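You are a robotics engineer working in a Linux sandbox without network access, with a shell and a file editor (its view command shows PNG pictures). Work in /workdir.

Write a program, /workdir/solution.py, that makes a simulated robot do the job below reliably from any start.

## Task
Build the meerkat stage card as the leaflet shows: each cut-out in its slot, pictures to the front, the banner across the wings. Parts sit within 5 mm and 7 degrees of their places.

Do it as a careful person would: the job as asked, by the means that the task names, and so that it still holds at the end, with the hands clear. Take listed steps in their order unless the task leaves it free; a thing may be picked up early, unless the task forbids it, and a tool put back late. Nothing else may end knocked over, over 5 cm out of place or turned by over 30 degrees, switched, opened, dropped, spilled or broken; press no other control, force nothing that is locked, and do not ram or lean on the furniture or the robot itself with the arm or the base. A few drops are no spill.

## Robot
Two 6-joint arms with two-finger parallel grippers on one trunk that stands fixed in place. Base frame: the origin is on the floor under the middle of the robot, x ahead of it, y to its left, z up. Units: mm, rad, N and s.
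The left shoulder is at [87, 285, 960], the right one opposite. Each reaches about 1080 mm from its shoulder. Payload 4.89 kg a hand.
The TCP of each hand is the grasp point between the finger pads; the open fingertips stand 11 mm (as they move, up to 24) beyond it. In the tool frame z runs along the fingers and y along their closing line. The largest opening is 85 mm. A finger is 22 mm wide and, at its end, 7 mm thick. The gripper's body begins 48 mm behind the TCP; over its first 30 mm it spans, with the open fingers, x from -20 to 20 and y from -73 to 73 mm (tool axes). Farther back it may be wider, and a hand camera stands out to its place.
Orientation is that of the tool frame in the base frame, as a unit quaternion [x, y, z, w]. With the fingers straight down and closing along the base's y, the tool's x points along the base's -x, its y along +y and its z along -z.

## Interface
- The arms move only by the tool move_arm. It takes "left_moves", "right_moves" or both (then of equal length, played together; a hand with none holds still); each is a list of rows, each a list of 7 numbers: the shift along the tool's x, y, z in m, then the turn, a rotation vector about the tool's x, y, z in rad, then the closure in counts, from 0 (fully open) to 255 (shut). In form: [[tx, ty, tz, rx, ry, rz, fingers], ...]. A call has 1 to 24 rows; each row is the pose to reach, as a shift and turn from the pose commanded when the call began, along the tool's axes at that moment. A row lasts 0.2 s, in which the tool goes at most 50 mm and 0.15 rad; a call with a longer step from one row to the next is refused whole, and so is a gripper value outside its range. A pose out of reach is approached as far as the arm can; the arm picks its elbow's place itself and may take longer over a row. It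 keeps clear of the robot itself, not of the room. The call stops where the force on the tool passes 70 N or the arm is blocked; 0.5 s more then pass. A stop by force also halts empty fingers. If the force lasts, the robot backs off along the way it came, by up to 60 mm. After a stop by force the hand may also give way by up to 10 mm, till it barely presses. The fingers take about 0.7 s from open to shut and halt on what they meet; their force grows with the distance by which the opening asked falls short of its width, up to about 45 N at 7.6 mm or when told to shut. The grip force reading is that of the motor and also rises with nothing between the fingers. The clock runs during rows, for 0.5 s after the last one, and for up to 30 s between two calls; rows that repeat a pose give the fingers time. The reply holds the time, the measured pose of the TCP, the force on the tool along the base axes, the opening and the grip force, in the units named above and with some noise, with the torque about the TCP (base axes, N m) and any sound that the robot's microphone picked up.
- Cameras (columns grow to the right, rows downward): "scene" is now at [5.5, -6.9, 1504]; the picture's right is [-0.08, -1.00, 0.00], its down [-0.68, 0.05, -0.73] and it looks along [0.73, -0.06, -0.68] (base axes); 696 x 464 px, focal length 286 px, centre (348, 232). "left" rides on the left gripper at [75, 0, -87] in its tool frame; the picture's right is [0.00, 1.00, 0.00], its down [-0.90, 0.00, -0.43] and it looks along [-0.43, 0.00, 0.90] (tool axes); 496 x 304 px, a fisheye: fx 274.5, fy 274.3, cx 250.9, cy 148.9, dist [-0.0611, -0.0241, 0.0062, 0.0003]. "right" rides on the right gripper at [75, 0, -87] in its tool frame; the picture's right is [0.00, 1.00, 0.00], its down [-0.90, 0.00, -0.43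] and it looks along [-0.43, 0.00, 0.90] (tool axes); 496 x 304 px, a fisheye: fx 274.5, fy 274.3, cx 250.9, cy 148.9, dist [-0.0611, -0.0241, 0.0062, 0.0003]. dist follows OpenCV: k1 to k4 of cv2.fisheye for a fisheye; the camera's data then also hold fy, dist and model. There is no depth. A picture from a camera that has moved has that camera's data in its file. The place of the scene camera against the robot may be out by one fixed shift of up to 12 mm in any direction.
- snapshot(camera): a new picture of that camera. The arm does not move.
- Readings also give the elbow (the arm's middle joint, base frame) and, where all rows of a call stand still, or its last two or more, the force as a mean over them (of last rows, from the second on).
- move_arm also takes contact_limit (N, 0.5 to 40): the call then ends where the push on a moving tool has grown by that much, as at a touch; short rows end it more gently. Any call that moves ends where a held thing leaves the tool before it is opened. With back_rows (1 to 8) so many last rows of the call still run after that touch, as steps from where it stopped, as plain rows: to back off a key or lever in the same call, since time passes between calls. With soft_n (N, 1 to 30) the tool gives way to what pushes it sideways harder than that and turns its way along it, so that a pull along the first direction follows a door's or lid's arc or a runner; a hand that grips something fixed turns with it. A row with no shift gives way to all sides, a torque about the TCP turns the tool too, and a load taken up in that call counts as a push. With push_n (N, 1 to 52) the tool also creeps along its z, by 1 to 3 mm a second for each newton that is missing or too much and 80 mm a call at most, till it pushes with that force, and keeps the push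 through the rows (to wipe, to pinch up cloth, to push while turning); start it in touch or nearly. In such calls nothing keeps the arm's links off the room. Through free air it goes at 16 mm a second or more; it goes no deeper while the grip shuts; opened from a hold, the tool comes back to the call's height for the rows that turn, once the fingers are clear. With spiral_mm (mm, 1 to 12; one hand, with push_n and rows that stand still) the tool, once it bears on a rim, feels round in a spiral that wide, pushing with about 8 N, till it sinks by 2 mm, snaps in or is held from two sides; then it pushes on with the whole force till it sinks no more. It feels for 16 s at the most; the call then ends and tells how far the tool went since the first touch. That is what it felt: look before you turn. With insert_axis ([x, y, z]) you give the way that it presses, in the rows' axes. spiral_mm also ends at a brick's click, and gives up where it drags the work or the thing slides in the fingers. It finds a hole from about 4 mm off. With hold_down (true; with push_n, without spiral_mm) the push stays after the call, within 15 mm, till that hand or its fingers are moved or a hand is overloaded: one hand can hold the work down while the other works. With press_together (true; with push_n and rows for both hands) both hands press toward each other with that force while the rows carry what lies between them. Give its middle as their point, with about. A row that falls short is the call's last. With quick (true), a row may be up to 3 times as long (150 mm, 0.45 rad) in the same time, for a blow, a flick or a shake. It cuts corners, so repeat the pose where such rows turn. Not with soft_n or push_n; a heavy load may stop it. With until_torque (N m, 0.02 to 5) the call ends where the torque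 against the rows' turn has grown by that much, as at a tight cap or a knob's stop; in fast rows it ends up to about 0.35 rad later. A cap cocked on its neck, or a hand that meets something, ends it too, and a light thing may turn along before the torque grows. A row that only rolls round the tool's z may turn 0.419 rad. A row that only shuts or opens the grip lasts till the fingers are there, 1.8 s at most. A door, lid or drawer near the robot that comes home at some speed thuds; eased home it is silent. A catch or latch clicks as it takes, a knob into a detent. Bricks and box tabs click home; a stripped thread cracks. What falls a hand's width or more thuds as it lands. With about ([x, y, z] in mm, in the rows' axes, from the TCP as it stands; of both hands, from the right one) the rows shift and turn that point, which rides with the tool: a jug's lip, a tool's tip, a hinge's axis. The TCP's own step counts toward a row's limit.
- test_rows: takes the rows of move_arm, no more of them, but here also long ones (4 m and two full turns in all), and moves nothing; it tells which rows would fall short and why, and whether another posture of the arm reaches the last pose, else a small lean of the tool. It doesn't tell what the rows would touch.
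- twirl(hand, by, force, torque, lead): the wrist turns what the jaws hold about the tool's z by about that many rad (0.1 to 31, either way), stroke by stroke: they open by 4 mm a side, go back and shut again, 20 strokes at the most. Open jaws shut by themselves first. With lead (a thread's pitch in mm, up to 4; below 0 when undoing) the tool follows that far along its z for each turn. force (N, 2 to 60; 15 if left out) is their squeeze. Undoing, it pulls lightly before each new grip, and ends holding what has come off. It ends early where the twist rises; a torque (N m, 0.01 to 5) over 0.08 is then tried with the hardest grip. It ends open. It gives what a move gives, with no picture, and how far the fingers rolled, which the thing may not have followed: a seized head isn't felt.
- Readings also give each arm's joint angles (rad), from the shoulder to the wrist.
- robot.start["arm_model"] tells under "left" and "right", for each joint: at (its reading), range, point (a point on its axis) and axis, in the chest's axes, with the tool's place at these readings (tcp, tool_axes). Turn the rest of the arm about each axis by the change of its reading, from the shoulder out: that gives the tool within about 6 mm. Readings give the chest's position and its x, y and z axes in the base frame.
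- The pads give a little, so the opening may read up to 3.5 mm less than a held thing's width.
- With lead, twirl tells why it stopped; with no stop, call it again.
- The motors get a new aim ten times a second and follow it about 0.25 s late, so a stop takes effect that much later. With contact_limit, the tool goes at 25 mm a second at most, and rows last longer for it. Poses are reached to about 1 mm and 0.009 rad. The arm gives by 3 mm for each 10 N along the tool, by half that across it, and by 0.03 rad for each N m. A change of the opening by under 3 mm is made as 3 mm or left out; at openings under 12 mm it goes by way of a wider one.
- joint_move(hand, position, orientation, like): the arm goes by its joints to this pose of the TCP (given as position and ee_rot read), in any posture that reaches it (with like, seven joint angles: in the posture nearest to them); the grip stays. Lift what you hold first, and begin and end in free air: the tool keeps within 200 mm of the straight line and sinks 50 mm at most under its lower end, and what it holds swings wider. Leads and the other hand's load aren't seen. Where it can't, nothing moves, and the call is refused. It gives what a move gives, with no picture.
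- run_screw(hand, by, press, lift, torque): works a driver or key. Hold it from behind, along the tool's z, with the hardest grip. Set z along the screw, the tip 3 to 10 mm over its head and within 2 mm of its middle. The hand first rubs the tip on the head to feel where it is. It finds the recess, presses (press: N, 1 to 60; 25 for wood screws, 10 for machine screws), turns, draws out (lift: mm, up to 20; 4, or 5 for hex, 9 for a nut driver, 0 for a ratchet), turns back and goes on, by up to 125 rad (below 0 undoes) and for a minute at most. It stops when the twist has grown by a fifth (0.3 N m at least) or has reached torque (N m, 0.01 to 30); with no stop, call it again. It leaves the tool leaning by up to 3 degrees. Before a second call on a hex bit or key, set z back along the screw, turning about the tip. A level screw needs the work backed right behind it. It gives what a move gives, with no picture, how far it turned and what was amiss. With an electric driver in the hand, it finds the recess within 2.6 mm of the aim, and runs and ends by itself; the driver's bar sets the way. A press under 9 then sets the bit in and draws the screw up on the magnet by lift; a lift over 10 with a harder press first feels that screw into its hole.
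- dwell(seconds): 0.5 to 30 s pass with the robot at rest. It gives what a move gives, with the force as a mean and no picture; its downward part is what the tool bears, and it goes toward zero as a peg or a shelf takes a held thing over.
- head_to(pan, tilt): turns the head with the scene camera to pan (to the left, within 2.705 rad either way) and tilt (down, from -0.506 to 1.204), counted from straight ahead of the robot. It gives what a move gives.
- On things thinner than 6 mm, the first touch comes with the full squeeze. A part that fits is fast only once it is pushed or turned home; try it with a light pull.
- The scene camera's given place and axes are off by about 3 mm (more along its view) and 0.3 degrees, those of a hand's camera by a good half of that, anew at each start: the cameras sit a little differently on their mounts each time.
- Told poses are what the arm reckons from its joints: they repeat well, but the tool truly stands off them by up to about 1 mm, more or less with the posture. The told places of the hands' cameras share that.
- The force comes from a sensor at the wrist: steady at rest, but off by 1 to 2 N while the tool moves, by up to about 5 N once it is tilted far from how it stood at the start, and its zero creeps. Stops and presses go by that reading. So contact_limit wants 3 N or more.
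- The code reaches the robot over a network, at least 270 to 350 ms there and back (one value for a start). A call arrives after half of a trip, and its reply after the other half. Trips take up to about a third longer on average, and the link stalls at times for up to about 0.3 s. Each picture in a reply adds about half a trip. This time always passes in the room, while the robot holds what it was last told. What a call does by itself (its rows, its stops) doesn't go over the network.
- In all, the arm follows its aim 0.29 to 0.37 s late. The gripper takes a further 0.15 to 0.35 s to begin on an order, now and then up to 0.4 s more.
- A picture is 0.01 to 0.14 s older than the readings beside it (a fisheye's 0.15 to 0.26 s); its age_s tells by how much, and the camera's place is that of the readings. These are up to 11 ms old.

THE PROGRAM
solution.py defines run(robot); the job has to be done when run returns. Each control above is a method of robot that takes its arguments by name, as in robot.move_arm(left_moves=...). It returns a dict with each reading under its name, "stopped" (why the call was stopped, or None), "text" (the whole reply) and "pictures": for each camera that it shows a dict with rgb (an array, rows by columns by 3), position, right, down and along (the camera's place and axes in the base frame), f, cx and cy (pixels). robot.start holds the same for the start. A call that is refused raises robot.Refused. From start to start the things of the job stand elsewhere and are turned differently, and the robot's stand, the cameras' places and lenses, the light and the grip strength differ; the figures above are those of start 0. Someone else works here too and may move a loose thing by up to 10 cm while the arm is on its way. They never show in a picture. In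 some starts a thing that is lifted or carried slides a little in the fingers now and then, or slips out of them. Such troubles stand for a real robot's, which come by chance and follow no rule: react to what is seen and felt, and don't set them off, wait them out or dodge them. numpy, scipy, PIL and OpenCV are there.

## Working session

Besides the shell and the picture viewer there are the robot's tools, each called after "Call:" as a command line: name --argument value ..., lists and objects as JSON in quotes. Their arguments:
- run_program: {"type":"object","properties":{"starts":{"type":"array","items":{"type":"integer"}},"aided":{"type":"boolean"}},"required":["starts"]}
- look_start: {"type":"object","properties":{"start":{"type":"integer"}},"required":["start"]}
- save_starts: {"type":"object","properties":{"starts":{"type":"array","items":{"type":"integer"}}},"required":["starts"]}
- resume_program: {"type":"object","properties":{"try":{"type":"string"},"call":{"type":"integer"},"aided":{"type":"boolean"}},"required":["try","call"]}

Start 0 reads:
t: 0.0
left_position: [655.5, 401.4, 1077.4]
left_ee_rot: [0.0, 1.0, 0.0, 0.0]
left_force: [0.0, 0.0, 0.0]
left_moment: [0.0, 0.0, 0.0]
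left_finger_gap: 85.2
left_grip_force: 0.0
left_joint angles: [-0.195, 0.22, 0.0, 1.494, 1.712, 1.571, -0.195]
left_elbow: [152.1, 430.9, 1375.1]
right_position: [554.5, -80.7, 1071.4]
right_ee_rot: [0.0, 1.0, 0.001, 0.0]
right_force: [0.0, 0.0, 0.0]
right_moment: [0.0, 0.0, 0.0]
right_finger_gap: 85.2
right_grip_force: 0.1
right_joint angles: [0.375, 0.23, 0.0, 1.496, 1.726, 1.569, 0.375]
right_elbow: [148.0, -378.0, 1374.0]
chest position: [0.1, -0.2, 960.0]
chest axes: [[1.0, 0.0, 0.0], [0.0, 1.0, 0.0], [0.0, 0.0, 1.0]]
head pan, tilt: [-0.075, 0.749]
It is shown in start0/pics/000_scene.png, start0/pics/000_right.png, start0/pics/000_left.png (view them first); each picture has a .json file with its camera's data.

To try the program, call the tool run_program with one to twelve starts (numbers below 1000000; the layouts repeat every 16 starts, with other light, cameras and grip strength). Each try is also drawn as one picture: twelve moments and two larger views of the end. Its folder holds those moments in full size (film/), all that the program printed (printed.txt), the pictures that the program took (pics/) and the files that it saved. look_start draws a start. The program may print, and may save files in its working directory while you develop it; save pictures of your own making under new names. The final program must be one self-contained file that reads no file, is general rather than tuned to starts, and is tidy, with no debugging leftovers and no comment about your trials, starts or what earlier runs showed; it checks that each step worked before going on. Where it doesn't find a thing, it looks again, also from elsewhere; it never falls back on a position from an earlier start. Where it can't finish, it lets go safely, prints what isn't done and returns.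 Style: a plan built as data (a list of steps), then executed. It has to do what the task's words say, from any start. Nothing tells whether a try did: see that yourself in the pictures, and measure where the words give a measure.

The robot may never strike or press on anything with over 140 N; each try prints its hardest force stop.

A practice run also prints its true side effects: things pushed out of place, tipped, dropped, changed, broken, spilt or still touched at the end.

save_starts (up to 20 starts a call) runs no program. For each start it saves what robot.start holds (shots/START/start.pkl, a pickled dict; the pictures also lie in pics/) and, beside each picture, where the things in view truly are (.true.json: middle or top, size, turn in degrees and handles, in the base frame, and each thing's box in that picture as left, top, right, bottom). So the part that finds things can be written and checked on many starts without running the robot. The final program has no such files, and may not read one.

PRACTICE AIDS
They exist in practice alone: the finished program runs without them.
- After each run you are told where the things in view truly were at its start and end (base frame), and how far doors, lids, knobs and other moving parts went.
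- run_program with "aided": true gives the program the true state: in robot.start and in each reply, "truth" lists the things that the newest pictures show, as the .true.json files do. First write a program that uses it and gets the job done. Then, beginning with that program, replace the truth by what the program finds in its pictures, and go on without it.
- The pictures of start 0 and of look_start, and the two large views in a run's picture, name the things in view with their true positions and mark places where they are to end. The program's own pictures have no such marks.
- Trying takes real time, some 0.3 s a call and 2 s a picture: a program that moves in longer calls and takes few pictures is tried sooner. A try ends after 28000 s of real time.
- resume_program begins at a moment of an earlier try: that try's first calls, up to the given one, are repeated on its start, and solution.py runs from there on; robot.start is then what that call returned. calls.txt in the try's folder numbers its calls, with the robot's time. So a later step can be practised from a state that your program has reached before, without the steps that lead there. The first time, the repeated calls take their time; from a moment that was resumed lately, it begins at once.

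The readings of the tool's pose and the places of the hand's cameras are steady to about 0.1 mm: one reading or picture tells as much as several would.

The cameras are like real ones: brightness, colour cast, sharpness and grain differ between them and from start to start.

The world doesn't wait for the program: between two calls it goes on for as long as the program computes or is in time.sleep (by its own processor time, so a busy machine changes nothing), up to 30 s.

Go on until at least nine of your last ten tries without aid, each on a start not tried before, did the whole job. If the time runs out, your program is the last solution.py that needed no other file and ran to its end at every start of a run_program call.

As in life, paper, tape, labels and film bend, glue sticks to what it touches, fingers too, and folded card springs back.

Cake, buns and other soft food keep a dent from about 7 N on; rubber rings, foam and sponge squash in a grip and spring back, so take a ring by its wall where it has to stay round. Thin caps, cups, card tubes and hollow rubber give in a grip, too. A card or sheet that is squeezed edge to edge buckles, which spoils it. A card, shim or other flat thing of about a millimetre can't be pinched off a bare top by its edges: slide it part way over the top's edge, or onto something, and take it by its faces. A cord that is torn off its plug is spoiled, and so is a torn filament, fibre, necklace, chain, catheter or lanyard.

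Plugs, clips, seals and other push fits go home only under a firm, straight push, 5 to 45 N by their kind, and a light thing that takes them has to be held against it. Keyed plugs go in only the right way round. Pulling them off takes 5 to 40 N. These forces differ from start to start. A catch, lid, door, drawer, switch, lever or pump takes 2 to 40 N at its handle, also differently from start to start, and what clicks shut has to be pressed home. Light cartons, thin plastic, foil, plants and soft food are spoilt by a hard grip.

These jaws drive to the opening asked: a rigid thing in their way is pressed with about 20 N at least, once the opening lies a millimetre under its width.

```bash
cd /workdir; ls -laR . | head -50; cat start0/pics/*.json; nproc; free -g
```

```text
.:
total 16
drwxr-xr-x  4 agent agent 4096 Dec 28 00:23 .
drwxr-xr-x 22 root  root  4096 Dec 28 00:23 ..
drwxr-xr-x  2 agent agent 4096 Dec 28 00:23 pics
drwxr-xr-x  3 agent agent 4096 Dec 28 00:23 start0

./pics:
total 8
drwxr-xr-x 2 agent agent 4096 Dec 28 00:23 .
drwxr-xr-x 4 agent agent 4096 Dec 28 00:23 ..

./start0:
total 12
drwxr-xr-x 3 agent agent 4096 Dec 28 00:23 .
drwxr-xr-x 4 agent agent 4096 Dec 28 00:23 ..
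drwxr-xr-x 2 agent agent 4096 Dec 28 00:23 pics

./start0/pics:
total 884
drwxr-xr-x 2 agent agent   4096 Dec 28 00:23 .
drwxr-xr-x 3 agent agent   4096 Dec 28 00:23 ..
-rw-r--r-- 1 agent agent    269 Jan  1  1970 000_left.json
-rw-r--r-- 1 agent agent 225494 Jan  1  1970 000_left.png
-rw-r--r-- 1 agent agent    270 Jan  1  1970 000_right.json
-rw-r--r-- 1 agent agent 209935 Jan  1  1970 000_right.png
-rw-r--r-- 1 agent agent    193 Jan  1  1970 000_scene.json
-rw-r--r-- 1 agent agent 438365 Jan  1  1970 000_scene.png
{"position": [581.1, 401.1, 1165.0], "right": [0.0005, 1.0, 0.0015], "down": [0.9025, -0.001, 0.4308], "along": [0.4308, 0.0011, -0.9025], "f": 274.5, "cx": 250.9, "cy": 148.9, "fy": 274.3, "dist": [-0.0611, -0.0241, 0.0062, 0.0003], "model": "fisheye", "age_s": 0.217}{"position": [480.6, -82.0, 1160.3], "right": [0.0007, 1.0, 0.0033], "down": [0.9021, -0.0021, 0.4315], "along": [0.4315, 0.0027, -0.9021], "f": 274.5, "cx": 250.9, "cy": 148.9, "fy": 274.3, "dist": [-0.0611, -0.0241, 0.0062, 0.0003], "model": "fisheye", "age_s": 0.215}{"position": [5.5, -6.9, 1504.0], "right": [-0.0756, -0.9971, 0.0], "down": [-0.6782, 0.0514, -0.733], "along": [0.7309, -0.0554, -0.6802], "f": 286.2, "cx": 348.0, "cy": 232.0, "age_s": 0.124}2
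               total        used        free      shared  buff/cache   available
Mem:               3           0           3           0           0           3
Swap:              0           0           0
```

View /workdir/start0/pics/000_scene.png

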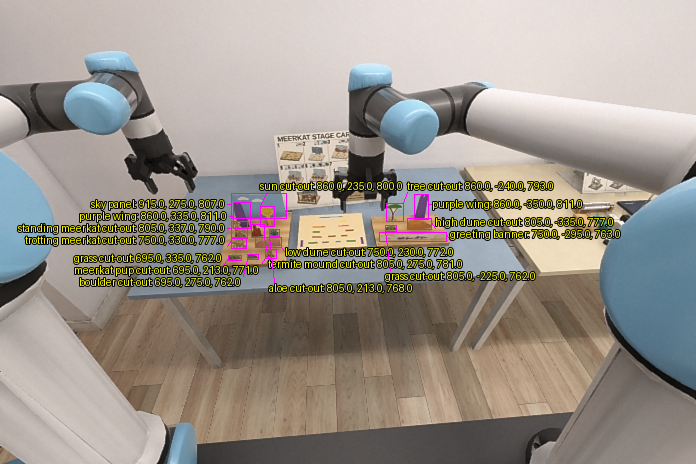

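View /workdir/start0/pics/000_right.png

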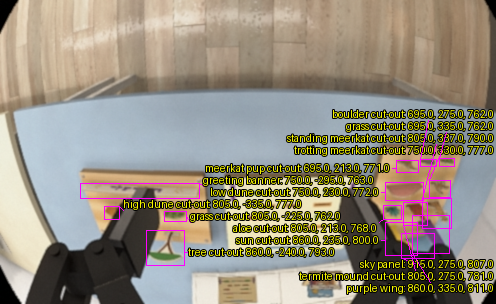

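View /workdir/start0/pics/000_left.png

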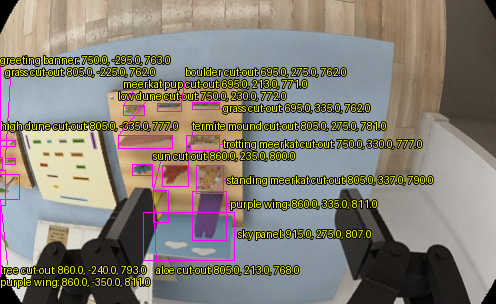

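Call:
save_starts --starts '[0,1,2,3,4,5,6,7,8,9,10,11,12,13,14,15]'

```text
shots/0: start.pkl, pics/000_scene.true.json, pics/000_right.true.json, pics/000_left.true.json
shots/1: start.pkl, pics/000_scene.true.json, pics/000_right.true.json, pics/000_left.true.json
shots/2: start.pkl, pics/000_scene.true.json, pics/000_right.true.json, pics/000_left.true.json
shots/3: start.pkl, pics/000_scene.true.json, pics/000_right.true.json, pics/000_left.true.json
shots/4: start.pkl, pics/000_scene.true.json, pics/000_right.true.json, pics/000_left.true.json
shots/5: start.pkl, pics/000_scene.true.json, pics/000_right.true.json, pics/000_left.true.json
shots/6: start.pkl, pics/000_scene.true.json, pics/000_right.true.json, pics/000_left.true.json
shots/7: start.pkl, pics/000_scene.true.json, pics/000_right.true.json, pics/000_left.true.json
shots/8: start.pkl, pics/000_scene.true.json, pics/000_right.true.json, pics/000_left.true.json
shots/9: start.pkl, pics/000_scene.true.json, pics/000_right.true.json, pics/000_left.true.json
shots/10: start.pkl, pics/000_scene.true.json, pics/000_right.true.json, pics/000_left.true.json
shots/11: start.pkl, pics/000_scene.true.json, pics/000_right.true.json, pics/000_left.true.json
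shots/12: start.pkl, pics/000_scene.true.json, pics/000_right.true.json, pics/000_left.true.json
shots/13: start.pkl, pics/000_scene.true.json, pics/000_right.true.json, pics/000_left.true.json
shots/14: start.pkl, pics/000_scene.true.json, pics/000_right.true.json, pics/000_left.true.json
shots/15: start.pkl, pics/000_scene.true.json, pics/000_right.true.json, pics/000_left.true.json
```

Call:
look_start --start 1

```text
t: 0.0
left_position: [592.0, 416.8, 1022.8]
left_ee_rot: [0.0, 1.0, 0.0, 0.0]
left_force: [0.0, 0.0, 0.0]
left_moment: [0.0, 0.0, 0.0]
left_finger_gap: 85.2
left_grip_force: 0.1
left_joint angles: [-0.25, 0.098, 0.0, 1.78, 1.876, 1.571, -0.25]
left_elbow: [102.0, 422.9, 1383.0]
right_position: [546.9, -125.7, 1078.6]
right_ee_rot: [0.001, 1.0, 0.0, 0.002]
right_force: [0.0, 0.0, 0.0]
right_moment: [0.0, 0.0, 0.0]
right_finger_gap: 85.2
right_grip_force: 0.0
right_joint angles: [0.305, 0.154, 0.0, 1.571, 1.726, 1.571, 0.309]
right_elbow: [120.2, -394.1, 1380.1]
chest position: [-0.1, -0.1, 960.0]
chest axes: [[1.0, 0.0, 0.0], [0.0, 1.0, 0.0], [0.0, 0.0, 1.0]]
head pan, tilt: [-0.038, 0.744]
pictures: runs/002_start1/pics/000_scene.png, runs/002_start1/pics/000_right.png, runs/002_start1/pics/000_left.png
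```

```bash
cd /workdir; cat shots/0/pics/000_scene.true.json; echo; ls shots/0/pics; python3 -c "
import pickle
d=pickle.load(open('shots/0/start.pkl','rb'))
for k,v in d.items():
    if k!='pictures': print(k,':',v)
print({k:{a:(b if a!='rgb' else b.shape) for a,b in v.items()} for k,v in d['pictures'].items()})
"; python3 -c "import cv2,scipy,numpy,sys;print(cv2.__version__,scipy.__version__,numpy.__version__,sys.version)"; pip list 2>/dev/null
```

```text
{"time_s": 0.0, "things": [{"name": "sky panel", "centre": [915.0, 275.0, 807.0], "size": [190.0, 3.0, 126.0], "yaw": -90.0, "tilt": 0, "foot_top_z": [744.0, 870.0], "box": [231, 193, 286, 218]}, {"name": "sun cut-out", "centre": [860.0, 235.0, 800.0], "size": [46.0, 3.0, 111.0], "yaw": -90.0, "tilt": 0, "foot_top_z": [744.0, 855.0], "box": [260, 206, 274, 226]}, {"name": "high dune cut-out", "centre": [805.0, -335.0, 777.0], "size": [90.0, 3.0, 66.0], "yaw": -90.0, "tilt": 0, "foot_top_z": [744.0, 810.0], "box": [407, 218, 431, 229]}, {"name": "low dune cut-out", "centre": [750.0, 230.0, 772.0], "size": [90.0, 3.0, 55.0], "yaw": -90.0, "tilt": 0, "foot_top_z": [744.0, 800.0], "box": [255, 237, 281, 247]}, {"name": "tree cut-out", "centre": [860.0, -240.0, 793.0], "size": [72.0, 3.0, 98.0], "yaw": -90.0, "tilt": 0, "foot_top_z": [744.0, 843.0], "box": [386, 203, 403, 221]}, {"name": "termite mound cut-out", "centre": [805.0, 275.0, 781.0], "size": [43.0, 3.0, 74.0], "yaw": -90.0, "tilt": 0, "foot_top_z": [744.0, 818.0], "box": [251, 224, 264, 237]}, {"name": "trotting meerkat cut-out", "centre": [750.0, 330.0, 777.0], "size": [46.0, 3.0, 64.0], "yaw": -90.0, "tilt": 0, "foot_top_z": [744.0, 809.0], "box": [231, 237, 246, 248]}, {"name": "standing meerkat cut-out", "centre": [805.0, 337.0, 790.0], "size": [42.0, 3.0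, 90.0], "yaw": -90.0, "tilt": 0, "foot_top_z": [744.0, 835.0], "box": [231, 221, 247, 238]}, {"name": "meerkat pup cut-out", "centre": [695.0, 213.0, 771.0], "size": [34.0, 3.0, 53.0], "yaw": -90.0, "tilt": 0, "foot_top_z": [744.0, 798.0], "box": [265, 249, 276, 258]}, {"name": "grass cut-out", "centre": [695.0, 335.0, 762.0], "size": [42.0, 3.0, 36.0], "yaw": -90.0, "tilt": 0, "foot_top_z": [744.0, 780.0], "box": [228, 255, 241, 260]}, {"name": "grass cut-out", "centre": [805.0, -225.0, 762.0], "size": [42.0, 3.0, 36.0], "yaw": -90.0, "tilt": 0, "foot_top_z": [744.0, 780.0], "box": [385, 225, 396, 231]}, {"name": "boulder cut-out", "centre": [695.0, 275.0, 762.0], "size": [37.0, 3.0, 36.0], "yaw": -90.0, "tilt": 0, "foot_top_z": [744.0, 780.0], "box": [247, 254, 258, 259]}, {"name": "aloe cut-out", "centre": [805.0, 213.0, 768.0], "size": [37.0, 3.0, 47.0], "yaw": -90.0, "tilt": 0, "foot_top_z": [744.0, 791.0], "box": [269, 229, 279, 236]}, {"name": "purple wing", "centre": [860.0, 335.0, 811.0], "size": [42.0, 3.0, 134.0], "yaw": -90.0, "tilt": 0, "foot_top_z": [744.0, 878.0], "box": [233, 202, 250, 228]}, {"name": "purple wing", "centre": [860.0, -350.0, 811.0], "size": [42.0, 3.0, 134.0], "yaw": -90.0, "tilt": 0, "foot_top_z": [744.0, 878.0], "box": [414, 194, 428, 219]}, {"name": "greeting banner", "centre": [750.0, -295.0, 763.0], "size": [248.0, 3.0, 38.0], "yaw": -90.0, "tilt": 0, "foot_top_z": [744.0, 782.0], "box": [379, 232, 446, 241]}]}
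000_left.json
000_left.png
000_left.true.json
000_right.json
000_right.png
000_right.true.json
000_scene.json
000_scene.png
000_scene.true.json
stopped : None
text : t: 0.0
left_position: [655.5, 401.4, 1077.4]
left_ee_rot: [0.0, 1.0, 0.0, 0.0]
left_force: [0.0, 0.0, 0.0]
left_moment: [0.0, 0.0, 0.0]
left_finger_gap: 85.2
left_grip_force: 0.0
left_joint angles: [-0.195, 0.22, 0.0, 1.494, 1.712, 1.571, -0.195]
left_elbow: [152.1, 430.9, 1375.1]
right_position: [554.5, -80.7, 1071.4]
right_ee_rot: [0.0, 1.0, 0.001, 0.0]
right_force: [0.0, 0.0, 0.0]
right_moment: [0.0, 0.0, 0.0]
right_finger_gap: 85.2
right_grip_force: 0.1
right_joint angles: [0.375, 0.23, 0.0, 1.496, 1.726, 1.569, 0.375]
right_elbow: [148.0, -378.0, 1374.0]
chest position: [0.1, -0.2, 960.0]
chest axes: [[1.0, 0.0, 0.0], [0.0, 1.0, 0.0], [0.0, 0.0, 1.0]]
head pan, tilt: [-0.075, 0.749]
t : 0.0
left_position : [655.5, 401.4, 1077.4]
left_ee_rot : [0.0, 1.0, 0.0, 0.0]
left_force : [0.0, 0.0, 0.0]
left_moment : [0.0, 0.0, 0.0]
left_finger_gap : 85.2
left_grip_force : 0.0
left_joint angles : [-0.195, 0.22, 0.0, 1.494, 1.712, 1.571, -0.195]
left_elbow : [152.1, 430.9, 1375.1]
right_position : [554.5, -80.7, 1071.4]
right_ee_rot : [0.0, 1.0, 0.001, 0.0]
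right_force : [0.0, 0.0, 0.0]
right_moment : [0.0, 0.0, 0.0]
right_finger_gap : 85.2
right_grip_force : 0.1
right_joint angles : [0.375, 0.23, 0.0, 1.496, 1.726, 1.569, 0.375]
right_elbow : [148.0, -378.0, 1374.0]
chest position : [0.1, -0.2, 960.0]
chest axes : [[1.0, 0.0, 0.0], [0.0, 1.0, 0.0], [0.0, 0.0, 1.0]]
head pan, tilt : [-0.075, 0.749]
arm_model : {'left': {'at': [-0.19583, 0.21904, 0.0, 1.49348, 1.71252, 1.57062, -0.19565], 'range': [[-2.96706, 2.96706], [-1.65806, 1.95477], [0.0, 0.0], [0.03491, 2.86234], [-1.15192, 4.76475], [-2.96706, 2.96706], [-3.05433, 3.05433]], 'point': [[60.0, 420.0, 0.0], [86.9, 284.6, 0.0], [86.9, 284.6, 0.0], [152.0, 431.1, 414.8], [532.6, 506.6, 359.5], [557.3, 382.0, 359.5], [655.4, 401.5, 259.5]], 'axis': [[0.0, 0.0, -1.0], [-0.1946, 0.9809, 0.0], [0.0, 0.0, 0.0], [-0.1946, 0.9809, 0.0], [0.1946, -0.9809, 0.0], [0.9809, 0.1946, 0.0], [-0.0001, 0.0002, 1.0]], 'slides': [False, False, False, False, False, False, False], 'tcp': [655.4, 401.4, 117.4], 'tool_axes': [[-1.0, -0.0002, -0.0001], [-0.0002, 1.0, -0.0002], [0.0001, -0.0002, -1.0]]}, 'right': {'at': [0.37559, 0.23003, 0.0, 1.4954, 1.72631, 1.56992, 0.37594], 'range': [[-2.96706, 2.96706], [-1.65806, 1.95477], [0.0, 0.0], [0.03491, 2.86234], [-1.15192, 4.76475], [-2.96706, 2.96706], [-3.05433, 3.05433]], 'point': [[60.0, -420.0, 0.0], [9.4, -291.6, 0.0], [9.4, -291.6, 0.0], [147.6, -377.9, 413.8], [507.9, -235.9, 353.5], [461.3, -117.7, 353.5], [554.4, -80.9, 253.6]], 'axis': [[0.0, 0.0, 1.0], [-0.3669, 0.9303, 0.0], [0.0, 0.0, 0.0], [-0.3669, 0.9303, 0.0], [0.3669, -0.9303, 0.0], [-0.9303, -0.3669, -0.001], [0.0006, 0.0012, -1.0]], 'slides': [False, False, False, False, False, False, False], 'tcp': [554.5, -80.7, 111.5], 'tool_axes': [[-1.0, 0.0003, -0.0006], [0.0003, 1.0, 0.0012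], [0.0006, 0.0012, -1.0]]}}
{'scene': {'position': array([   5.5,   -6.9, 1504. ]), 'right': array([-0.0756, -0.9971,  0.    ]), 'down': array([-0.6782,  0.0514, -0.733 ]), 'along': array([ 0.7309, -0.0554, -0.6802]), 'f': 286.2, 'cx': 348.0, 'cy': 232.0, 'age_s': 0.124, 'rgb': (464, 696, 3)}, 'right': {'position': array([ 480.6,  -82. , 1160.3]), 'right': array([7.0e-04, 1.0e+00, 3.3e-03]), 'down': array([ 0.9021, -0.0021,  0.4315]), 'along': array([ 0.4315,  0.0027, -0.9021]), 'f': 274.5, 'cx': 250.9, 'cy': 148.9, 'fy': 274.3, 'dist': array([-0.0611, -0.0241,  0.0062,  0.0003]), 'model': 'fisheye', 'age_s': 0.215, 'rgb': (304, 496, 3)}, 'left': {'position': array([ 581.1,  401.1, 1165. ]), 'right': array([5.0e-04, 1.0e+00, 1.5e-03]), 'down': array([ 0.9025, -0.001 ,  0.4308]), 'along': array([ 0.4308,  0.0011, -0.9025]), 'f': 274.5, 'cx': 250.9, 'cy': 148.9, 'fy': 274.3, 'dist': array([-0.0611, -0.0241,  0.0062,  0.0003]), 'model': 'fisheye', 'age_s': 0.217, 'rgb': (304, 496, 3)}}
4.12.0 1.16.1 2.3.5 3.13.15 (main, Aug  5 2026, 12:25:43) [GCC 15.3.0]
```

View /workdir/runs/002_start1/pics/000_scene.png

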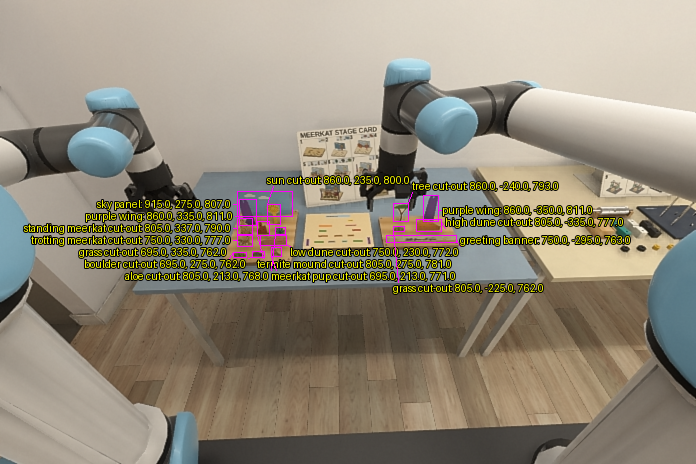

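```bash
cd /workdir; python3 -c "
import json,pickle
for s in range(16):
    t=json.load(open(f'shots/{s}/pics/000_scene.true.json'))
    d=pickle.load(open(f'shots/{s}/start.pkl','rb'))
    print(s,d['left_position'],d['right_position'],d['chest position'],d['head pan, tilt'])
    print('   ',[(x['name'][:8],x['centre'],x['yaw']) for x in t['things']])
"
python3 -c "
from PIL import Image
ims=[Image.open(f'/workdir/shots/{s}/pics/000_scene.png').crop((200,110,480,290)).resize((560,360),Image.LANCZOS) for s in range(16)]
for k in range(2):
    W=Image.new('RGB',(560*3,360*3))
    for i,im in enumerate(ims[k*8:k*8+8]): W.paste(im,((i%3)*560,(i//3)*360))
    W.save(f'/workdir/pics/m{k}.png')
"
```

```text
0 [655.5, 401.4, 1077.4] [554.5, -80.7, 1071.4] [0.1, -0.2, 960.0] [-0.075, 0.749]
    [('sky pane', [915.0, 275.0, 807.0], -90.0), ('sun cut-', [860.0, 235.0, 800.0], -90.0), ('high dun', [805.0, -335.0, 777.0], -90.0), ('low dune', [750.0, 230.0, 772.0], -90.0), ('tree cut', [860.0, -240.0, 793.0], -90.0), ('termite ', [805.0, 275.0, 781.0], -90.0), ('trotting', [750.0, 330.0, 777.0], -90.0), ('standing', [805.0, 337.0, 790.0], -90.0), ('meerkat ', [695.0, 213.0, 771.0], -90.0), ('grass cu', [695.0, 335.0, 762.0], -90.0), ('grass cu', [805.0, -225.0, 762.0], -90.0), ('boulder ', [695.0, 275.0, 762.0], -90.0), ('aloe cut', [805.0, 213.0, 768.0], -90.0), ('purple w', [860.0, 335.0, 811.0], -90.0), ('purple w', [860.0, -350.0, 811.0], -90.0), ('greeting', [750.0, -295.0, 763.0], -90.0)]
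1 [592.0, 416.8, 1022.8] [546.9, -125.7, 1078.6] [-0.1, -0.1, 960.0] [-0.038, 0.744]
    [('sky pane', [915.0, 275.0, 807.0], -90.0), ('sun cut-', [860.0, 235.0, 800.0], -90.0), ('high dun', [805.0, -335.0, 777.0], -90.0), ('low dune', [750.0, 230.0, 772.0], -90.0), ('tree cut', [860.0, -240.0, 793.0], -90.0), ('termite ', [805.0, 275.0, 781.0], -90.0), ('trotting', [750.0, 330.0, 777.0], -90.0), ('standing', [805.0, 337.0, 790.0], -90.0), ('meerkat ', [695.0, 213.0, 771.0], -90.0), ('grass cu', [695.0, 335.0, 762.0], -90.0), ('grass cu', [805.0, -225.0, 762.0], -90.0), ('boulder ', [695.0, 275.0, 762.0], -90.0), ('aloe cut', [805.0, 213.0, 768.0], -90.0), ('purple w', [860.0, 335.0, 811.0], -90.0), ('purple w', [860.0, -350.0, 811.0], -90.0), ('greeting', [750.0, -295.0, 763.0], -90.0)]
2 [625.5, 414.2, 1047.1] [640.5, -88.4, 993.0] [0.1, 0.2, 959.8] [-0.03, 0.735]
    [('sky pane', [915.0, 275.0, 807.0], -90.0), ('sun cut-', [860.0, 235.0, 800.0], -90.0), ('high dun', [805.0, -335.0, 777.0], -90.0), ('low dune', [750.0, 230.0, 772.0], -90.0), ('tree cut', [860.0, -240.0, 793.0], -90.0), ('termite ', [805.0, 275.0, 781.0], -90.0), ('trotting', [750.0, 330.0, 777.0], -90.0), ('standing', [805.0, 337.0, 790.0], -90.0), ('meerkat ', [695.0, 213.0, 771.0], -90.0), ('grass cu', [695.0, 335.0, 762.0], -90.0), ('grass cu', [805.0, -225.0, 762.0], -90.0), ('boulder ', [695.0, 275.0, 762.0], -90.0), ('aloe cut', [805.0, 213.0, 768.0], -90.0), ('purple w', [860.0, 335.0, 811.0], -90.0), ('purple w', [860.0, -350.0, 811.0], -90.0), ('greeting', [750.0, -295.0, 763.0], -90.0)]
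3 [615.8, 476.8, 1009.2] [616.6, -170.9, 1042.2] [0.1, 0.1, 959.9] [0.002, 0.724]
    [('sky pane', [915.0, 275.0, 807.0], -90.0), ('sun cut-', [860.0, 235.0, 800.0], -90.0), ('high dun', [805.0, -335.0, 777.0], -90.0), ('low dune', [750.0, 230.0, 772.0], -90.0), ('tree cut', [860.0, -240.0, 793.0], -90.0), ('termite ', [805.0, 275.0, 781.0], -90.0), ('trotting', [750.0, 330.0, 777.0], -90.0), ('standing', [805.0, 337.0, 790.0], -90.0), ('meerkat ', [695.0, 213.0, 771.0], -90.0), ('grass cu', [695.0, 335.0, 762.0], -90.0), ('grass cu', [805.0, -225.0, 762.0], -90.0), ('boulder ', [695.0, 275.0, 762.0], -90.0), ('aloe cut', [805.0, 213.0, 768.0], -90.0), ('purple w', [860.0, 335.0, 811.0], -90.0), ('purple w', [860.0, -350.0, 811.0], -90.0), ('greeting', [750.0, -295.0, 763.0], -90.0)]
4 [548.4, 441.3, 1071.0] [600.8, -150.1, 1005.5] [-0.1, -0.1, 960.0] [0.007, 0.696]
    [('sky pane', [965.0, 325.0, 807.0], -90.0), ('sun cut-', [910.0, 285.0, 800.0], -90.0), ('high dun', [855.0, -285.0, 777.0], -90.0), ('low dune', [800.0, 280.0, 772.0], -90.0), ('tree cut', [910.0, -190.0, 793.0], -90.0), ('termite ', [855.0, 325.0, 781.0], -90.0), ('trotting', [800.0, 380.0, 777.0], -90.0), ('standing', [855.0, 387.0, 790.0], -90.0), ('meerkat ', [745.0, 263.0, 771.0], -90.0), ('grass cu', [745.0, 385.0, 762.0], -90.0), ('grass cu', [855.0, -175.0, 762.0], -90.0), ('boulder ', [745.0, 325.0, 762.0], -90.0), ('aloe cut', [855.0, 263.0, 768.0], -90.0), ('purple w', [910.0, 385.0, 811.0], -90.0), ('purple w', [910.0, -300.0, 811.0], -90.0), ('greeting', [800.0, -245.0, 763.0], -90.0)]
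5 [512.8, 469.7, 1088.7] [558.9, -45.3, 1036.1] [0.1, 0.0, 960.0] [0.089, 0.714]
    [('sky pane', [915.0, 325.0, 807.0], -90.0), ('sun cut-', [860.0, 285.0, 800.0], -90.0), ('high dun', [805.0, -285.0, 777.0], -90.0), ('low dune', [750.0, 280.0, 772.0], -90.0), ('tree cut', [860.0, -190.0, 793.0], -90.0), ('termite ', [805.0, 325.0, 781.0], -90.0), ('trotting', [750.0, 380.0, 777.0], -90.0), ('standing', [805.0, 387.0, 790.0], -90.0), ('meerkat ', [695.0, 263.0, 771.0], -90.0), ('grass cu', [695.0, 385.0, 762.0], -90.0), ('grass cu', [805.0, -175.0, 762.0], -90.0), ('boulder ', [695.0, 325.0, 762.0], -90.0), ('aloe cut', [805.0, 263.0, 768.0], -90.0), ('purple w', [860.0, 385.0, 811.0], -90.0), ('purple w', [860.0, -300.0, 811.0], -90.0), ('greeting', [750.0, -245.0, 763.0], -90.0)]
6 [484.6, 352.1, 988.5] [548.7, -115.1, 1082.1] [-0.2, 0.1, 960.1] [0.012, 0.588]
    [('sky pane', [915.0, 225.0, 807.0], -90.0), ('sun cut-', [860.0, 185.0, 800.0], -90.0), ('high dun', [805.0, -385.0, 777.0], -90.0), ('low dune', [750.0, 180.0, 772.0], -90.0), ('tree cut', [860.0, -290.0, 793.0], -90.0), ('termite ', [805.0, 225.0, 781.0], -90.0), ('trotting', [750.0, 280.0, 777.0], -90.0), ('standing', [805.0, 287.0, 790.0], -90.0), ('meerkat ', [695.0, 163.0, 771.0], -90.0), ('grass cu', [695.0, 285.0, 762.0], -90.0), ('grass cu', [805.0, -275.0, 762.0], -90.0), ('boulder ', [695.0, 225.0, 762.0], -90.0), ('aloe cut', [805.0, 163.0, 768.0], -90.0), ('purple w', [860.0, 285.0, 811.0], -90.0), ('purple w', [860.0, -400.0, 811.0], -90.0), ('greeting', [750.0, -345.0, 763.0], -90.0)]
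7 [586.5, 419.5, 1073.4] [544.4, -132.5, 1018.4] [0.1, 0.1, 959.9] [-0.049, 0.745]
    [('sky pane', [915.0, 325.0, 807.0], -90.0), ('sun cut-', [860.0, 285.0, 800.0], -90.0), ('high dun', [805.0, -285.0, 777.0], -90.0), ('low dune', [750.0, 280.0, 772.0], -90.0), ('tree cut', [860.0, -190.0, 793.0], -90.0), ('termite ', [805.0, 325.0, 781.0], -90.0), ('trotting', [750.0, 380.0, 777.0], -90.0), ('standing', [805.0, 387.0, 790.0], -90.0), ('meerkat ', [695.0, 263.0, 771.0], -90.0), ('grass cu', [695.0, 385.0, 762.0], -90.0), ('grass cu', [805.0, -175.0, 762.0], -90.0), ('boulder ', [695.0, 325.0, 762.0], -90.0), ('aloe cut', [805.0, 263.0, 768.0], -90.0), ('purple w', [860.0, 385.0, 811.0], -90.0), ('purple w', [860.0, -300.0, 811.0], -90.0), ('greeting', [750.0, -245.0, 763.0], -90.0)]
8 [700.5, 395.0, 1028.6] [552.8, -92.5, 1066.3] [-0.2, -0.0, 960.0] [0.038, 0.74]
    [('sky pane', [915.0, 275.0, 807.0], -90.0), ('sun cut-', [860.0, 235.0, 800.0], -90.0), ('high dun', [805.0, -335.0, 777.0], -90.0), ('low dune', [750.0, 230.0, 772.0], -90.0), ('tree cut', [860.0, -240.0, 793.0], -90.0), ('termite ', [805.0, 275.0, 781.0], -90.0), ('trotting', [750.0, 330.0, 777.0], -90.0), ('standing', [805.0, 337.0, 790.0], -90.0), ('meerkat ', [695.0, 213.0, 771.0], -90.0), ('grass cu', [695.0, 335.0, 762.0], -90.0), ('grass cu', [805.0, -225.0, 762.0], -90.0), ('boulder ', [695.0, 275.0, 762.0], -90.0), ('aloe cut', [805.0, 213.0, 768.0], -90.0), ('purple w', [860.0, 335.0, 811.0], -90.0), ('purple w', [860.0, -350.0, 811.0], -90.0), ('greeting', [750.0, -295.0, 763.0], -90.0)]
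9 [553.5, 409.6, 1011.3] [540.1, -149.2, 1038.6] [-0.1, 0.0, 960.2] [0.096, 0.482]
    [('sky pane', [965.0, 275.0, 807.0], -90.0), ('sun cut-', [910.0, 235.0, 800.0], -90.0), ('high dun', [855.0, -335.0, 777.0], -90.0), ('low dune', [800.0, 230.0, 772.0], -90.0), ('tree cut', [910.0, -240.0, 793.0], -90.0), ('termite ', [855.0, 275.0, 781.0], -90.0), ('trotting', [800.0, 330.0, 777.0], -90.0), ('standing', [855.0, 337.0, 790.0], -90.0), ('meerkat ', [745.0, 213.0, 771.0], -90.0), ('grass cu', [745.0, 335.0, 762.0], -90.0), ('grass cu', [855.0, -225.0, 762.0], -90.0), ('boulder ', [745.0, 275.0, 762.0], -90.0), ('aloe cut', [855.0, 213.0, 768.0], -90.0), ('purple w', [910.0, 335.0, 811.0], -90.0), ('purple w', [910.0, -350.0, 811.0], -90.0), ('greeting', [800.0, -295.0, 763.0], -90.0)]
10 [642.2, 403.3, 1088.3] [537.6, -158.2, 1073.2] [-0.0, -0.0, 960.1] [-0.03, 0.738]
    [('sky pane', [915.0, 275.0, 807.0], -90.0), ('sun cut-', [860.0, 235.0, 800.0], -90.0), ('high dun', [805.0, -335.0, 777.0], -90.0), ('low dune', [750.0, 230.0, 772.0], -90.0), ('tree cut', [860.0, -240.0, 793.0], -90.0), ('termite ', [805.0, 275.0, 781.0], -90.0), ('trotting', [750.0, 330.0, 777.0], -90.0), ('standing', [805.0, 337.0, 790.0], -90.0), ('meerkat ', [695.0, 213.0, 771.0], -90.0), ('grass cu', [695.0, 335.0, 762.0], -90.0), ('grass cu', [805.0, -225.0, 762.0], -90.0), ('boulder ', [695.0, 275.0, 762.0], -90.0), ('aloe cut', [805.0, 213.0, 768.0], -90.0), ('purple w', [860.0, 335.0, 811.0], -90.0), ('purple w', [860.0, -350.0, 811.0], -90.0), ('greeting', [750.0, -295.0, 763.0], -90.0)]
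11 [529.5, 330.0, 989.3] [632.3, -71.8, 981.2] [0.0, -0.1, 960.0] [-0.002, 0.698]
    [('sky pane', [965.0, 325.0, 807.0], -90.0), ('sun cut-', [910.0, 285.0, 800.0], -90.0), ('high dun', [855.0, -285.0, 777.0], -90.0), ('low dune', [800.0, 280.0, 772.0], -90.0), ('tree cut', [910.0, -190.0, 793.0], -90.0), ('termite ', [855.0, 325.0, 781.0], -90.0), ('trotting', [800.0, 380.0, 777.0], -90.0), ('standing', [855.0, 387.0, 790.0], -90.0), ('meerkat ', [745.0, 263.0, 771.0], -90.0), ('grass cu', [745.0, 385.0, 762.0], -90.0), ('grass cu', [855.0, -175.0, 762.0], -90.0), ('boulder ', [745.0, 325.0, 762.0], -90.0), ('aloe cut', [855.0, 263.0, 768.0], -90.0), ('purple w', [910.0, 385.0, 811.0], -90.0), ('purple w', [910.0, -300.0, 811.0], -90.0), ('greeting', [800.0, -245.0, 763.0], -90.0)]
12 [613.3, 396.6, 1002.1] [532.9, -174.0, 1055.9] [-0.0, 0.1, 960.0] [0.052, 0.623]
    [('sky pane', [965.0, 275.0, 807.0], -90.0), ('sun cut-', [910.0, 235.0, 800.0], -90.0), ('high dun', [855.0, -335.0, 777.0], -90.0), ('low dune', [800.0, 230.0, 772.0], -90.0), ('tree cut', [910.0, -240.0, 793.0], -90.0), ('termite ', [855.0, 275.0, 781.0], -90.0), ('trotting', [800.0, 330.0, 777.0], -90.0), ('standing', [855.0, 337.0, 790.0], -90.0), ('meerkat ', [745.0, 213.0, 771.0], -90.0), ('grass cu', [745.0, 335.0, 762.0], -90.0), ('grass cu', [855.0, -225.0, 762.0], -90.0), ('boulder ', [745.0, 275.0, 762.0], -90.0), ('aloe cut', [855.0, 213.0, 768.0], -90.0), ('purple w', [910.0, 335.0, 811.0], -90.0), ('purple w', [910.0, -350.0, 811.0], -90.0), ('greeting', [800.0, -295.0, 763.0], -90.0)]
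13 [635.7, 454.3, 1066.7] [683.6, -173.1, 1001.2] [-0.1, 0.1, 960.2] [-0.051, 0.693]
    [('sky pane', [965.0, 225.0, 807.0], -90.0), ('sun cut-', [910.0, 185.0, 800.0], -90.0), ('high dun', [855.0, -385.0, 777.0], -90.0), ('low dune', [800.0, 180.0, 772.0], -90.0), ('tree cut', [910.0, -290.0, 793.0], -90.0), ('termite ', [855.0, 225.0, 781.0], -90.0), ('trotting', [800.0, 280.0, 777.0], -90.0), ('standing', [855.0, 287.0, 790.0], -90.0), ('meerkat ', [745.0, 163.0, 771.0], -90.0), ('grass cu', [745.0, 285.0, 762.0], -90.0), ('grass cu', [855.0, -275.0, 762.0], -90.0), ('boulder ', [745.0, 225.0, 762.0], -90.0), ('aloe cut', [855.0, 163.0, 768.0], -90.0), ('purple w', [910.0, 285.0, 811.0], -90.0), ('purple w', [910.0, -400.0, 811.0], -90.0), ('greeting', [800.0, -345.0, 763.0], -90.0)]
14 [598.6, 411.8, 1080.8] [551.3, -100.0, 1028.7] [-0.1, 0.1, 959.9] [-0.017, 0.724]
    [('sky pane', [915.0, 275.0, 807.0], -90.0), ('sun cut-', [860.0, 235.0, 800.0], -90.0), ('high dun', [805.0, -335.0, 777.0], -90.0), ('low dune', [750.0, 230.0, 772.0], -90.0), ('tree cut', [860.0, -240.0, 793.0], -90.0), ('termite ', [805.0, 275.0, 781.0], -90.0), ('trotting', [750.0, 330.0, 777.0], -90.0), ('standing', [805.0, 337.0, 790.0], -90.0), ('meerkat ', [695.0, 213.0, 771.0], -90.0), ('grass cu', [695.0, 335.0, 762.0], -90.0), ('grass cu', [805.0, -225.0, 762.0], -90.0), ('boulder ', [695.0, 275.0, 762.0], -90.0), ('aloe cut', [805.0, 213.0, 768.0], -90.0), ('purple w', [860.0, 335.0, 811.0], -90.0), ('purple w', [860.0, -350.0, 811.0], -90.0), ('greeting', [750.0, -295.0, 763.0], -90.0)]
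15 [601.6, 393.3, 1080.9] [645.6, -140.2, 1001.3] [-0.2, -0.1, 960.0] [-0.075, 0.737]
    [('sky pane', [915.0, 275.0, 807.0], -90.0), ('sun cut-', [860.0, 235.0, 800.0], -90.0), ('high dun', [805.0, -335.0, 777.0], -90.0), ('low dune', [750.0, 230.0, 772.0], -90.0), ('tree cut', [860.0, -240.0, 793.0], -90.0), ('termite ', [805.0, 275.0, 781.0], -90.0), ('trotting', [750.0, 330.0, 777.0], -90.0), ('standing', [805.0, 337.0, 790.0], -90.0), ('meerkat ', [695.0, 213.0, 771.0], -90.0), ('grass cu', [695.0, 335.0, 762.0], -90.0), ('grass cu', [805.0, -225.0, 762.0], -90.0), ('boulder ', [695.0, 275.0, 762.0], -90.0), ('aloe cut', [805.0, 213.0, 768.0], -90.0), ('purple w', [860.0, 335.0, 811.0], -90.0), ('purple w', [860.0, -350.0, 811.0], -90.0), ('greeting', [750.0, -295.0, 763.0], -90.0)]
```

View /workdir/pics/m0.png

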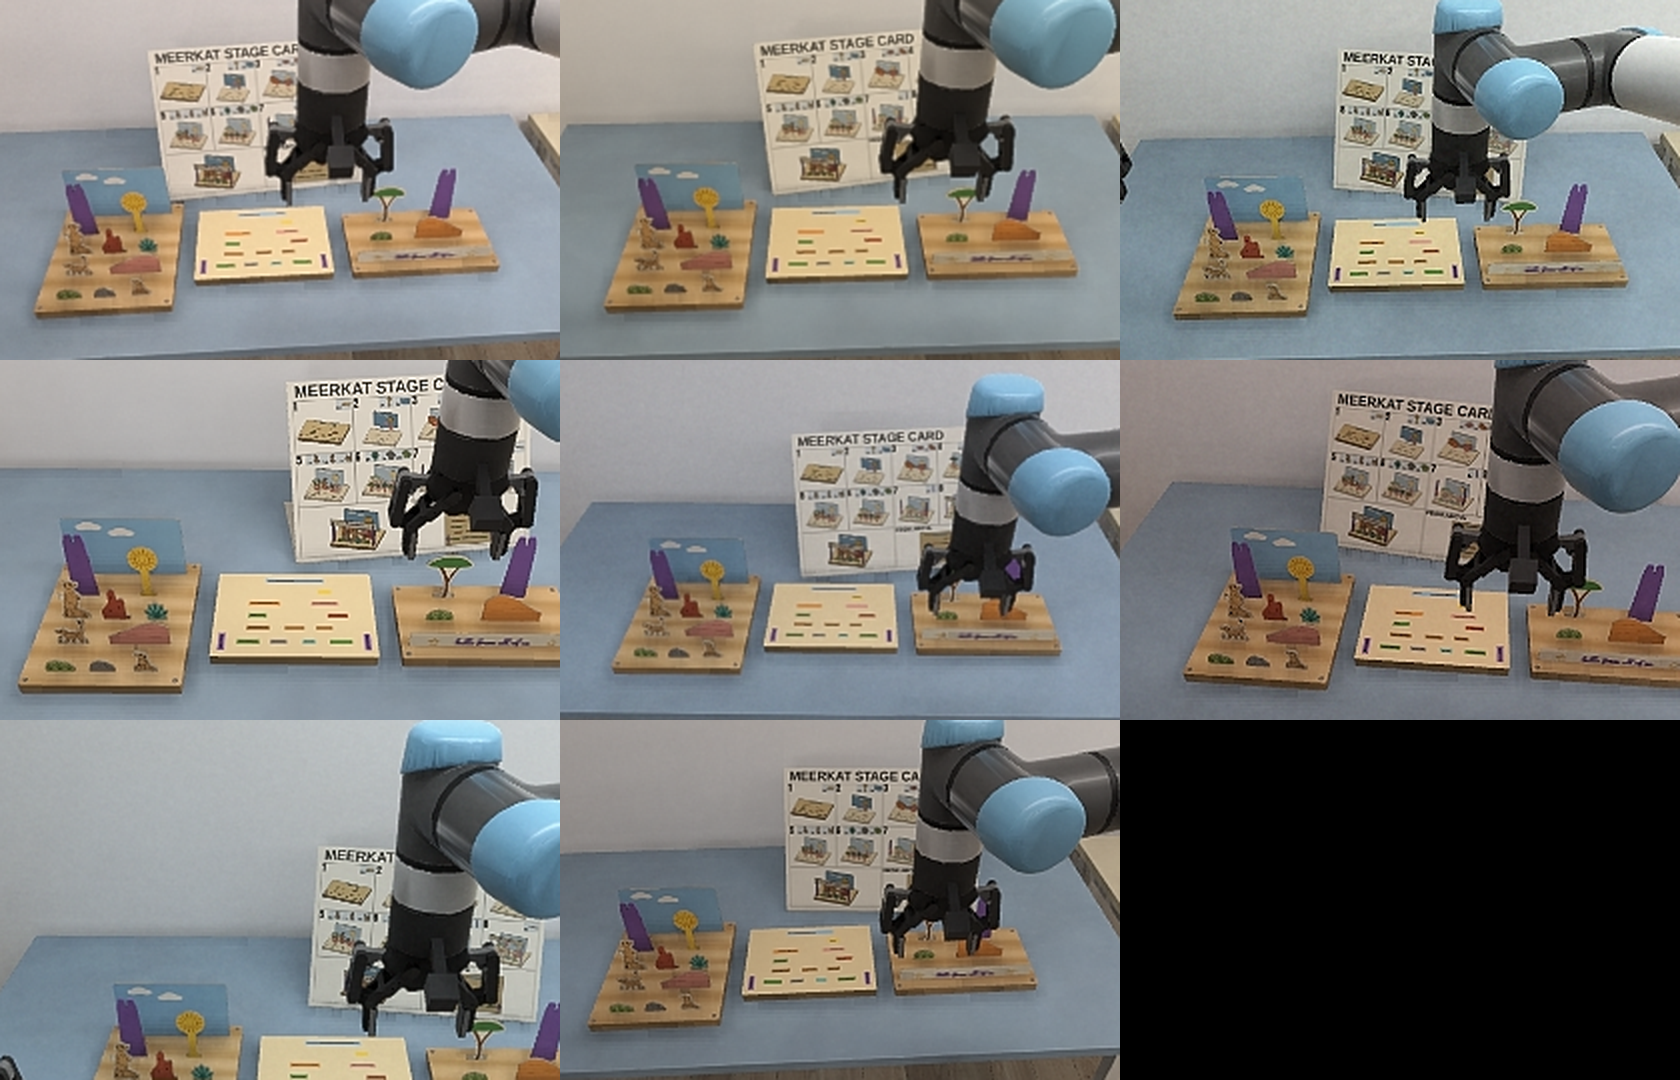

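View /workdir/pics/m1.png

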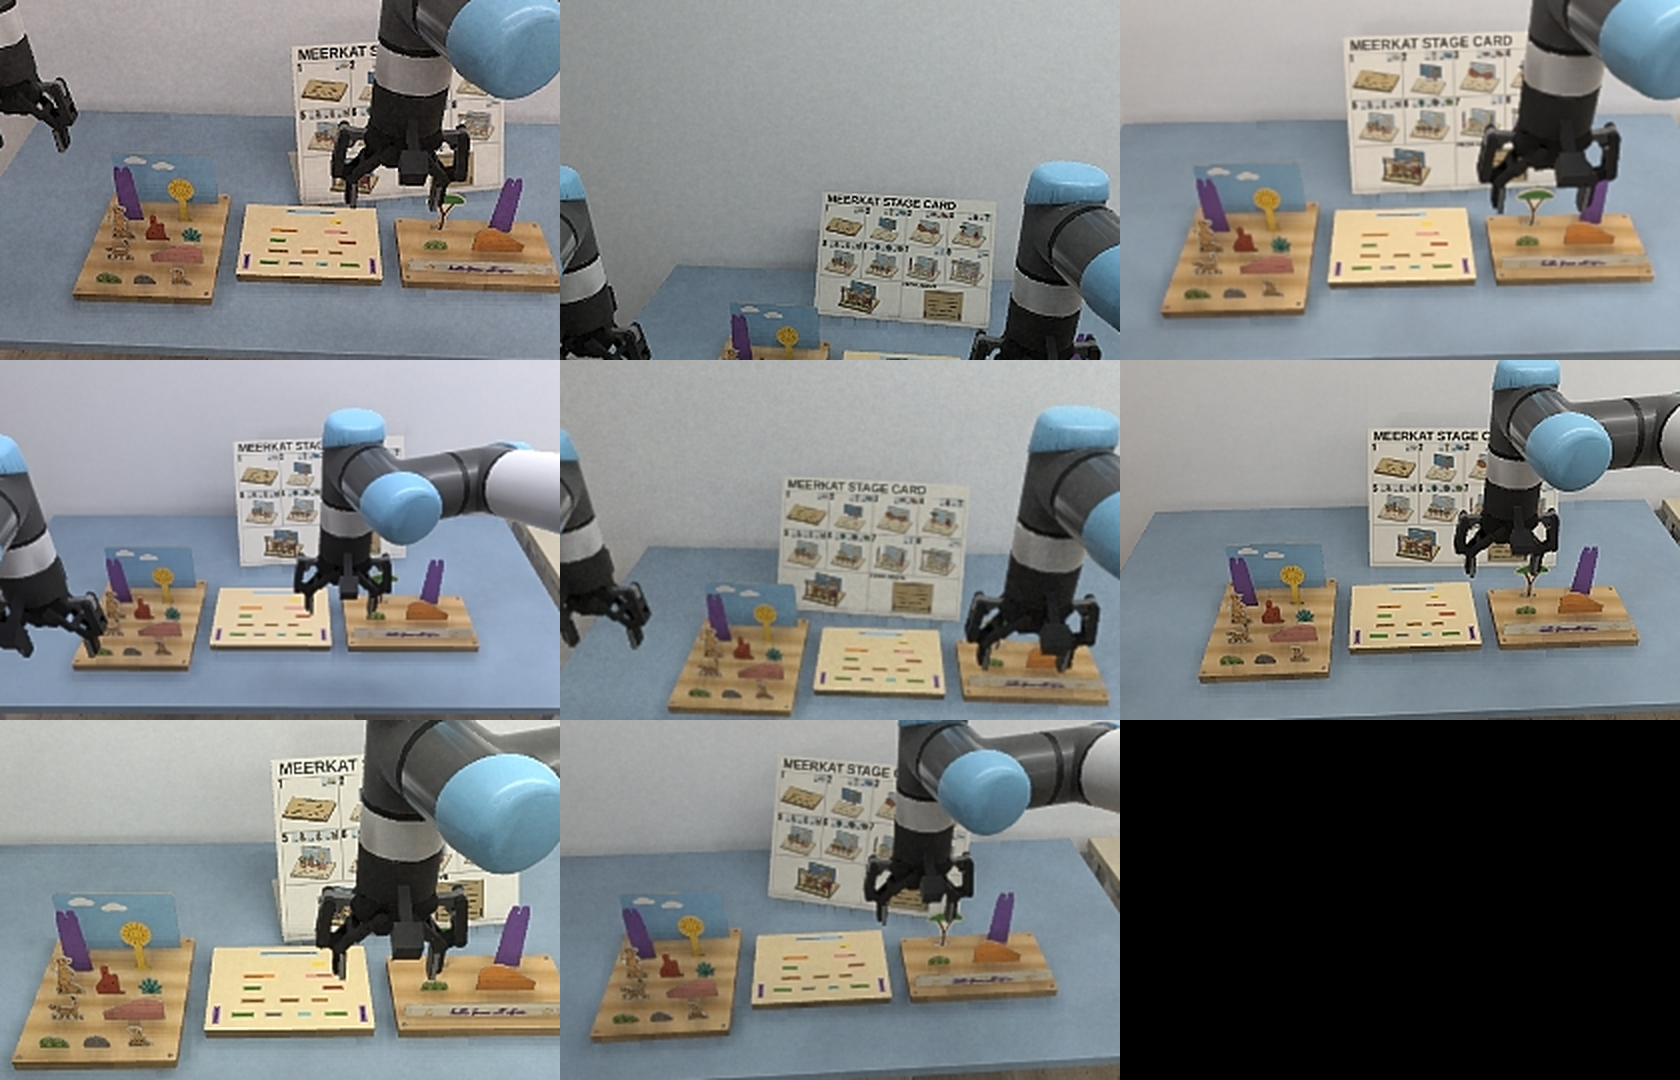

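```bash
mkdir -p /workdir/dev; cd /workdir; cat > dev/lib0.py <<'EOF'
import numpy as np, cv2, pickle
from scipy.spatial.transform import Rotation as Rot

def tool_R(yaw, pitch=0.0):
    """fingers down, tool x along -x, then pitched forward, then turned about base z"""
    R0 = np.array([[-1,0,0],[0,1,0],[0,0,-1.]])
    return Rot.from_euler('z', yaw, degrees=True).as_matrix() @ Rot.from_euler('y', -pitch, degrees=True).as_matrix() @ R0

class Arm:
    def __init__(s, robot, name):
        s.robot=robot; s.name=name
        s.p=np.array(robot.start[name+'_position'],float)
        s.R=Rot.from_quat(robot.start[name+'_ee_rot']).as_matrix()
        s.grip=0
    def go(s, p, R=None, grip=None, step=45, hold=0, **kw):
        p=np.array(p,float); R=s.R if R is None else R
        if grip is not None: s.grip=grip
        while True:
            d=s.R.T@(p-s.p); rv=Rot.from_matrix(s.R.T@R).as_rotvec()
            n=max(1,int(np.ceil(max(np.linalg.norm(d)/step,np.linalg.norm(rv)/0.14))))
            m=min(n,24-hold)
            rows=[[*(d*i/n/1000),*(rv*i/n),s.grip] for i in range(1,m+1)]
            rows+= [rows[-1]]*hold
            r=s.robot.move_arm(**{s.name+'_moves':[[float(v) for v in q] for q in rows]},**kw)
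            s.p=s.p+s.R@d*m/n; s.R=s.R@Rot.from_rotvec(rv*m/n).as_matrix()
            if m==n or r['stopped']: break
        return r
EOF
cat dev/lib0.py > solution.py; cat >> solution.py <<'EOF'

def run(robot):
    L=Arm(robot,'left'); R=Arm(robot,'right')
    log={}
    def shot(a,name):
        r=robot.snapshot(camera=a.name); log[name]=r
        cv2.imwrite(name+'.png', r['pictures'][a.name]['rgb'][:,:,::-1])
    r=R.go([800,0,1000],tool_R(0,50)); print(r['text']); print(r.keys(), r['pictures'].keys()); shot(R,'leaf0')
    for i,(y,z) in enumerate([(70,1010),(-70,1010),(70,930),(-70,930)]):
        r=R.go([910,y,z],tool_R(0,55)); print(r['right_position'],r['stopped']); shot(R,'leaf%d'%(i+1))
    r=R.go([800,0,1000],tool_R(0,0))
    r=R.go([770,0,880],tool_R(0,-25)); shot(R,'base0')
    r=R.go([770,0,860],tool_R(0,0)); shot(R,'base1')
    r=R.go([770,0,950],tool_R(0,0))
    r=R.go([740,-290,930],tool_R(0,0)); shot(R,'rack0')
    r=R.go([680,-290,840],tool_R(0,35)); shot(R,'rack1')
    r=L.go([740,275,950],tool_R(0,0)); shot(L,'rack2')
    r=L.go([640,275,860],tool_R(0,30)); shot(L,'rack3')
    pickle.dump(log,open('log.pkl','wb'))
EOF
```

```text
(no output)
```

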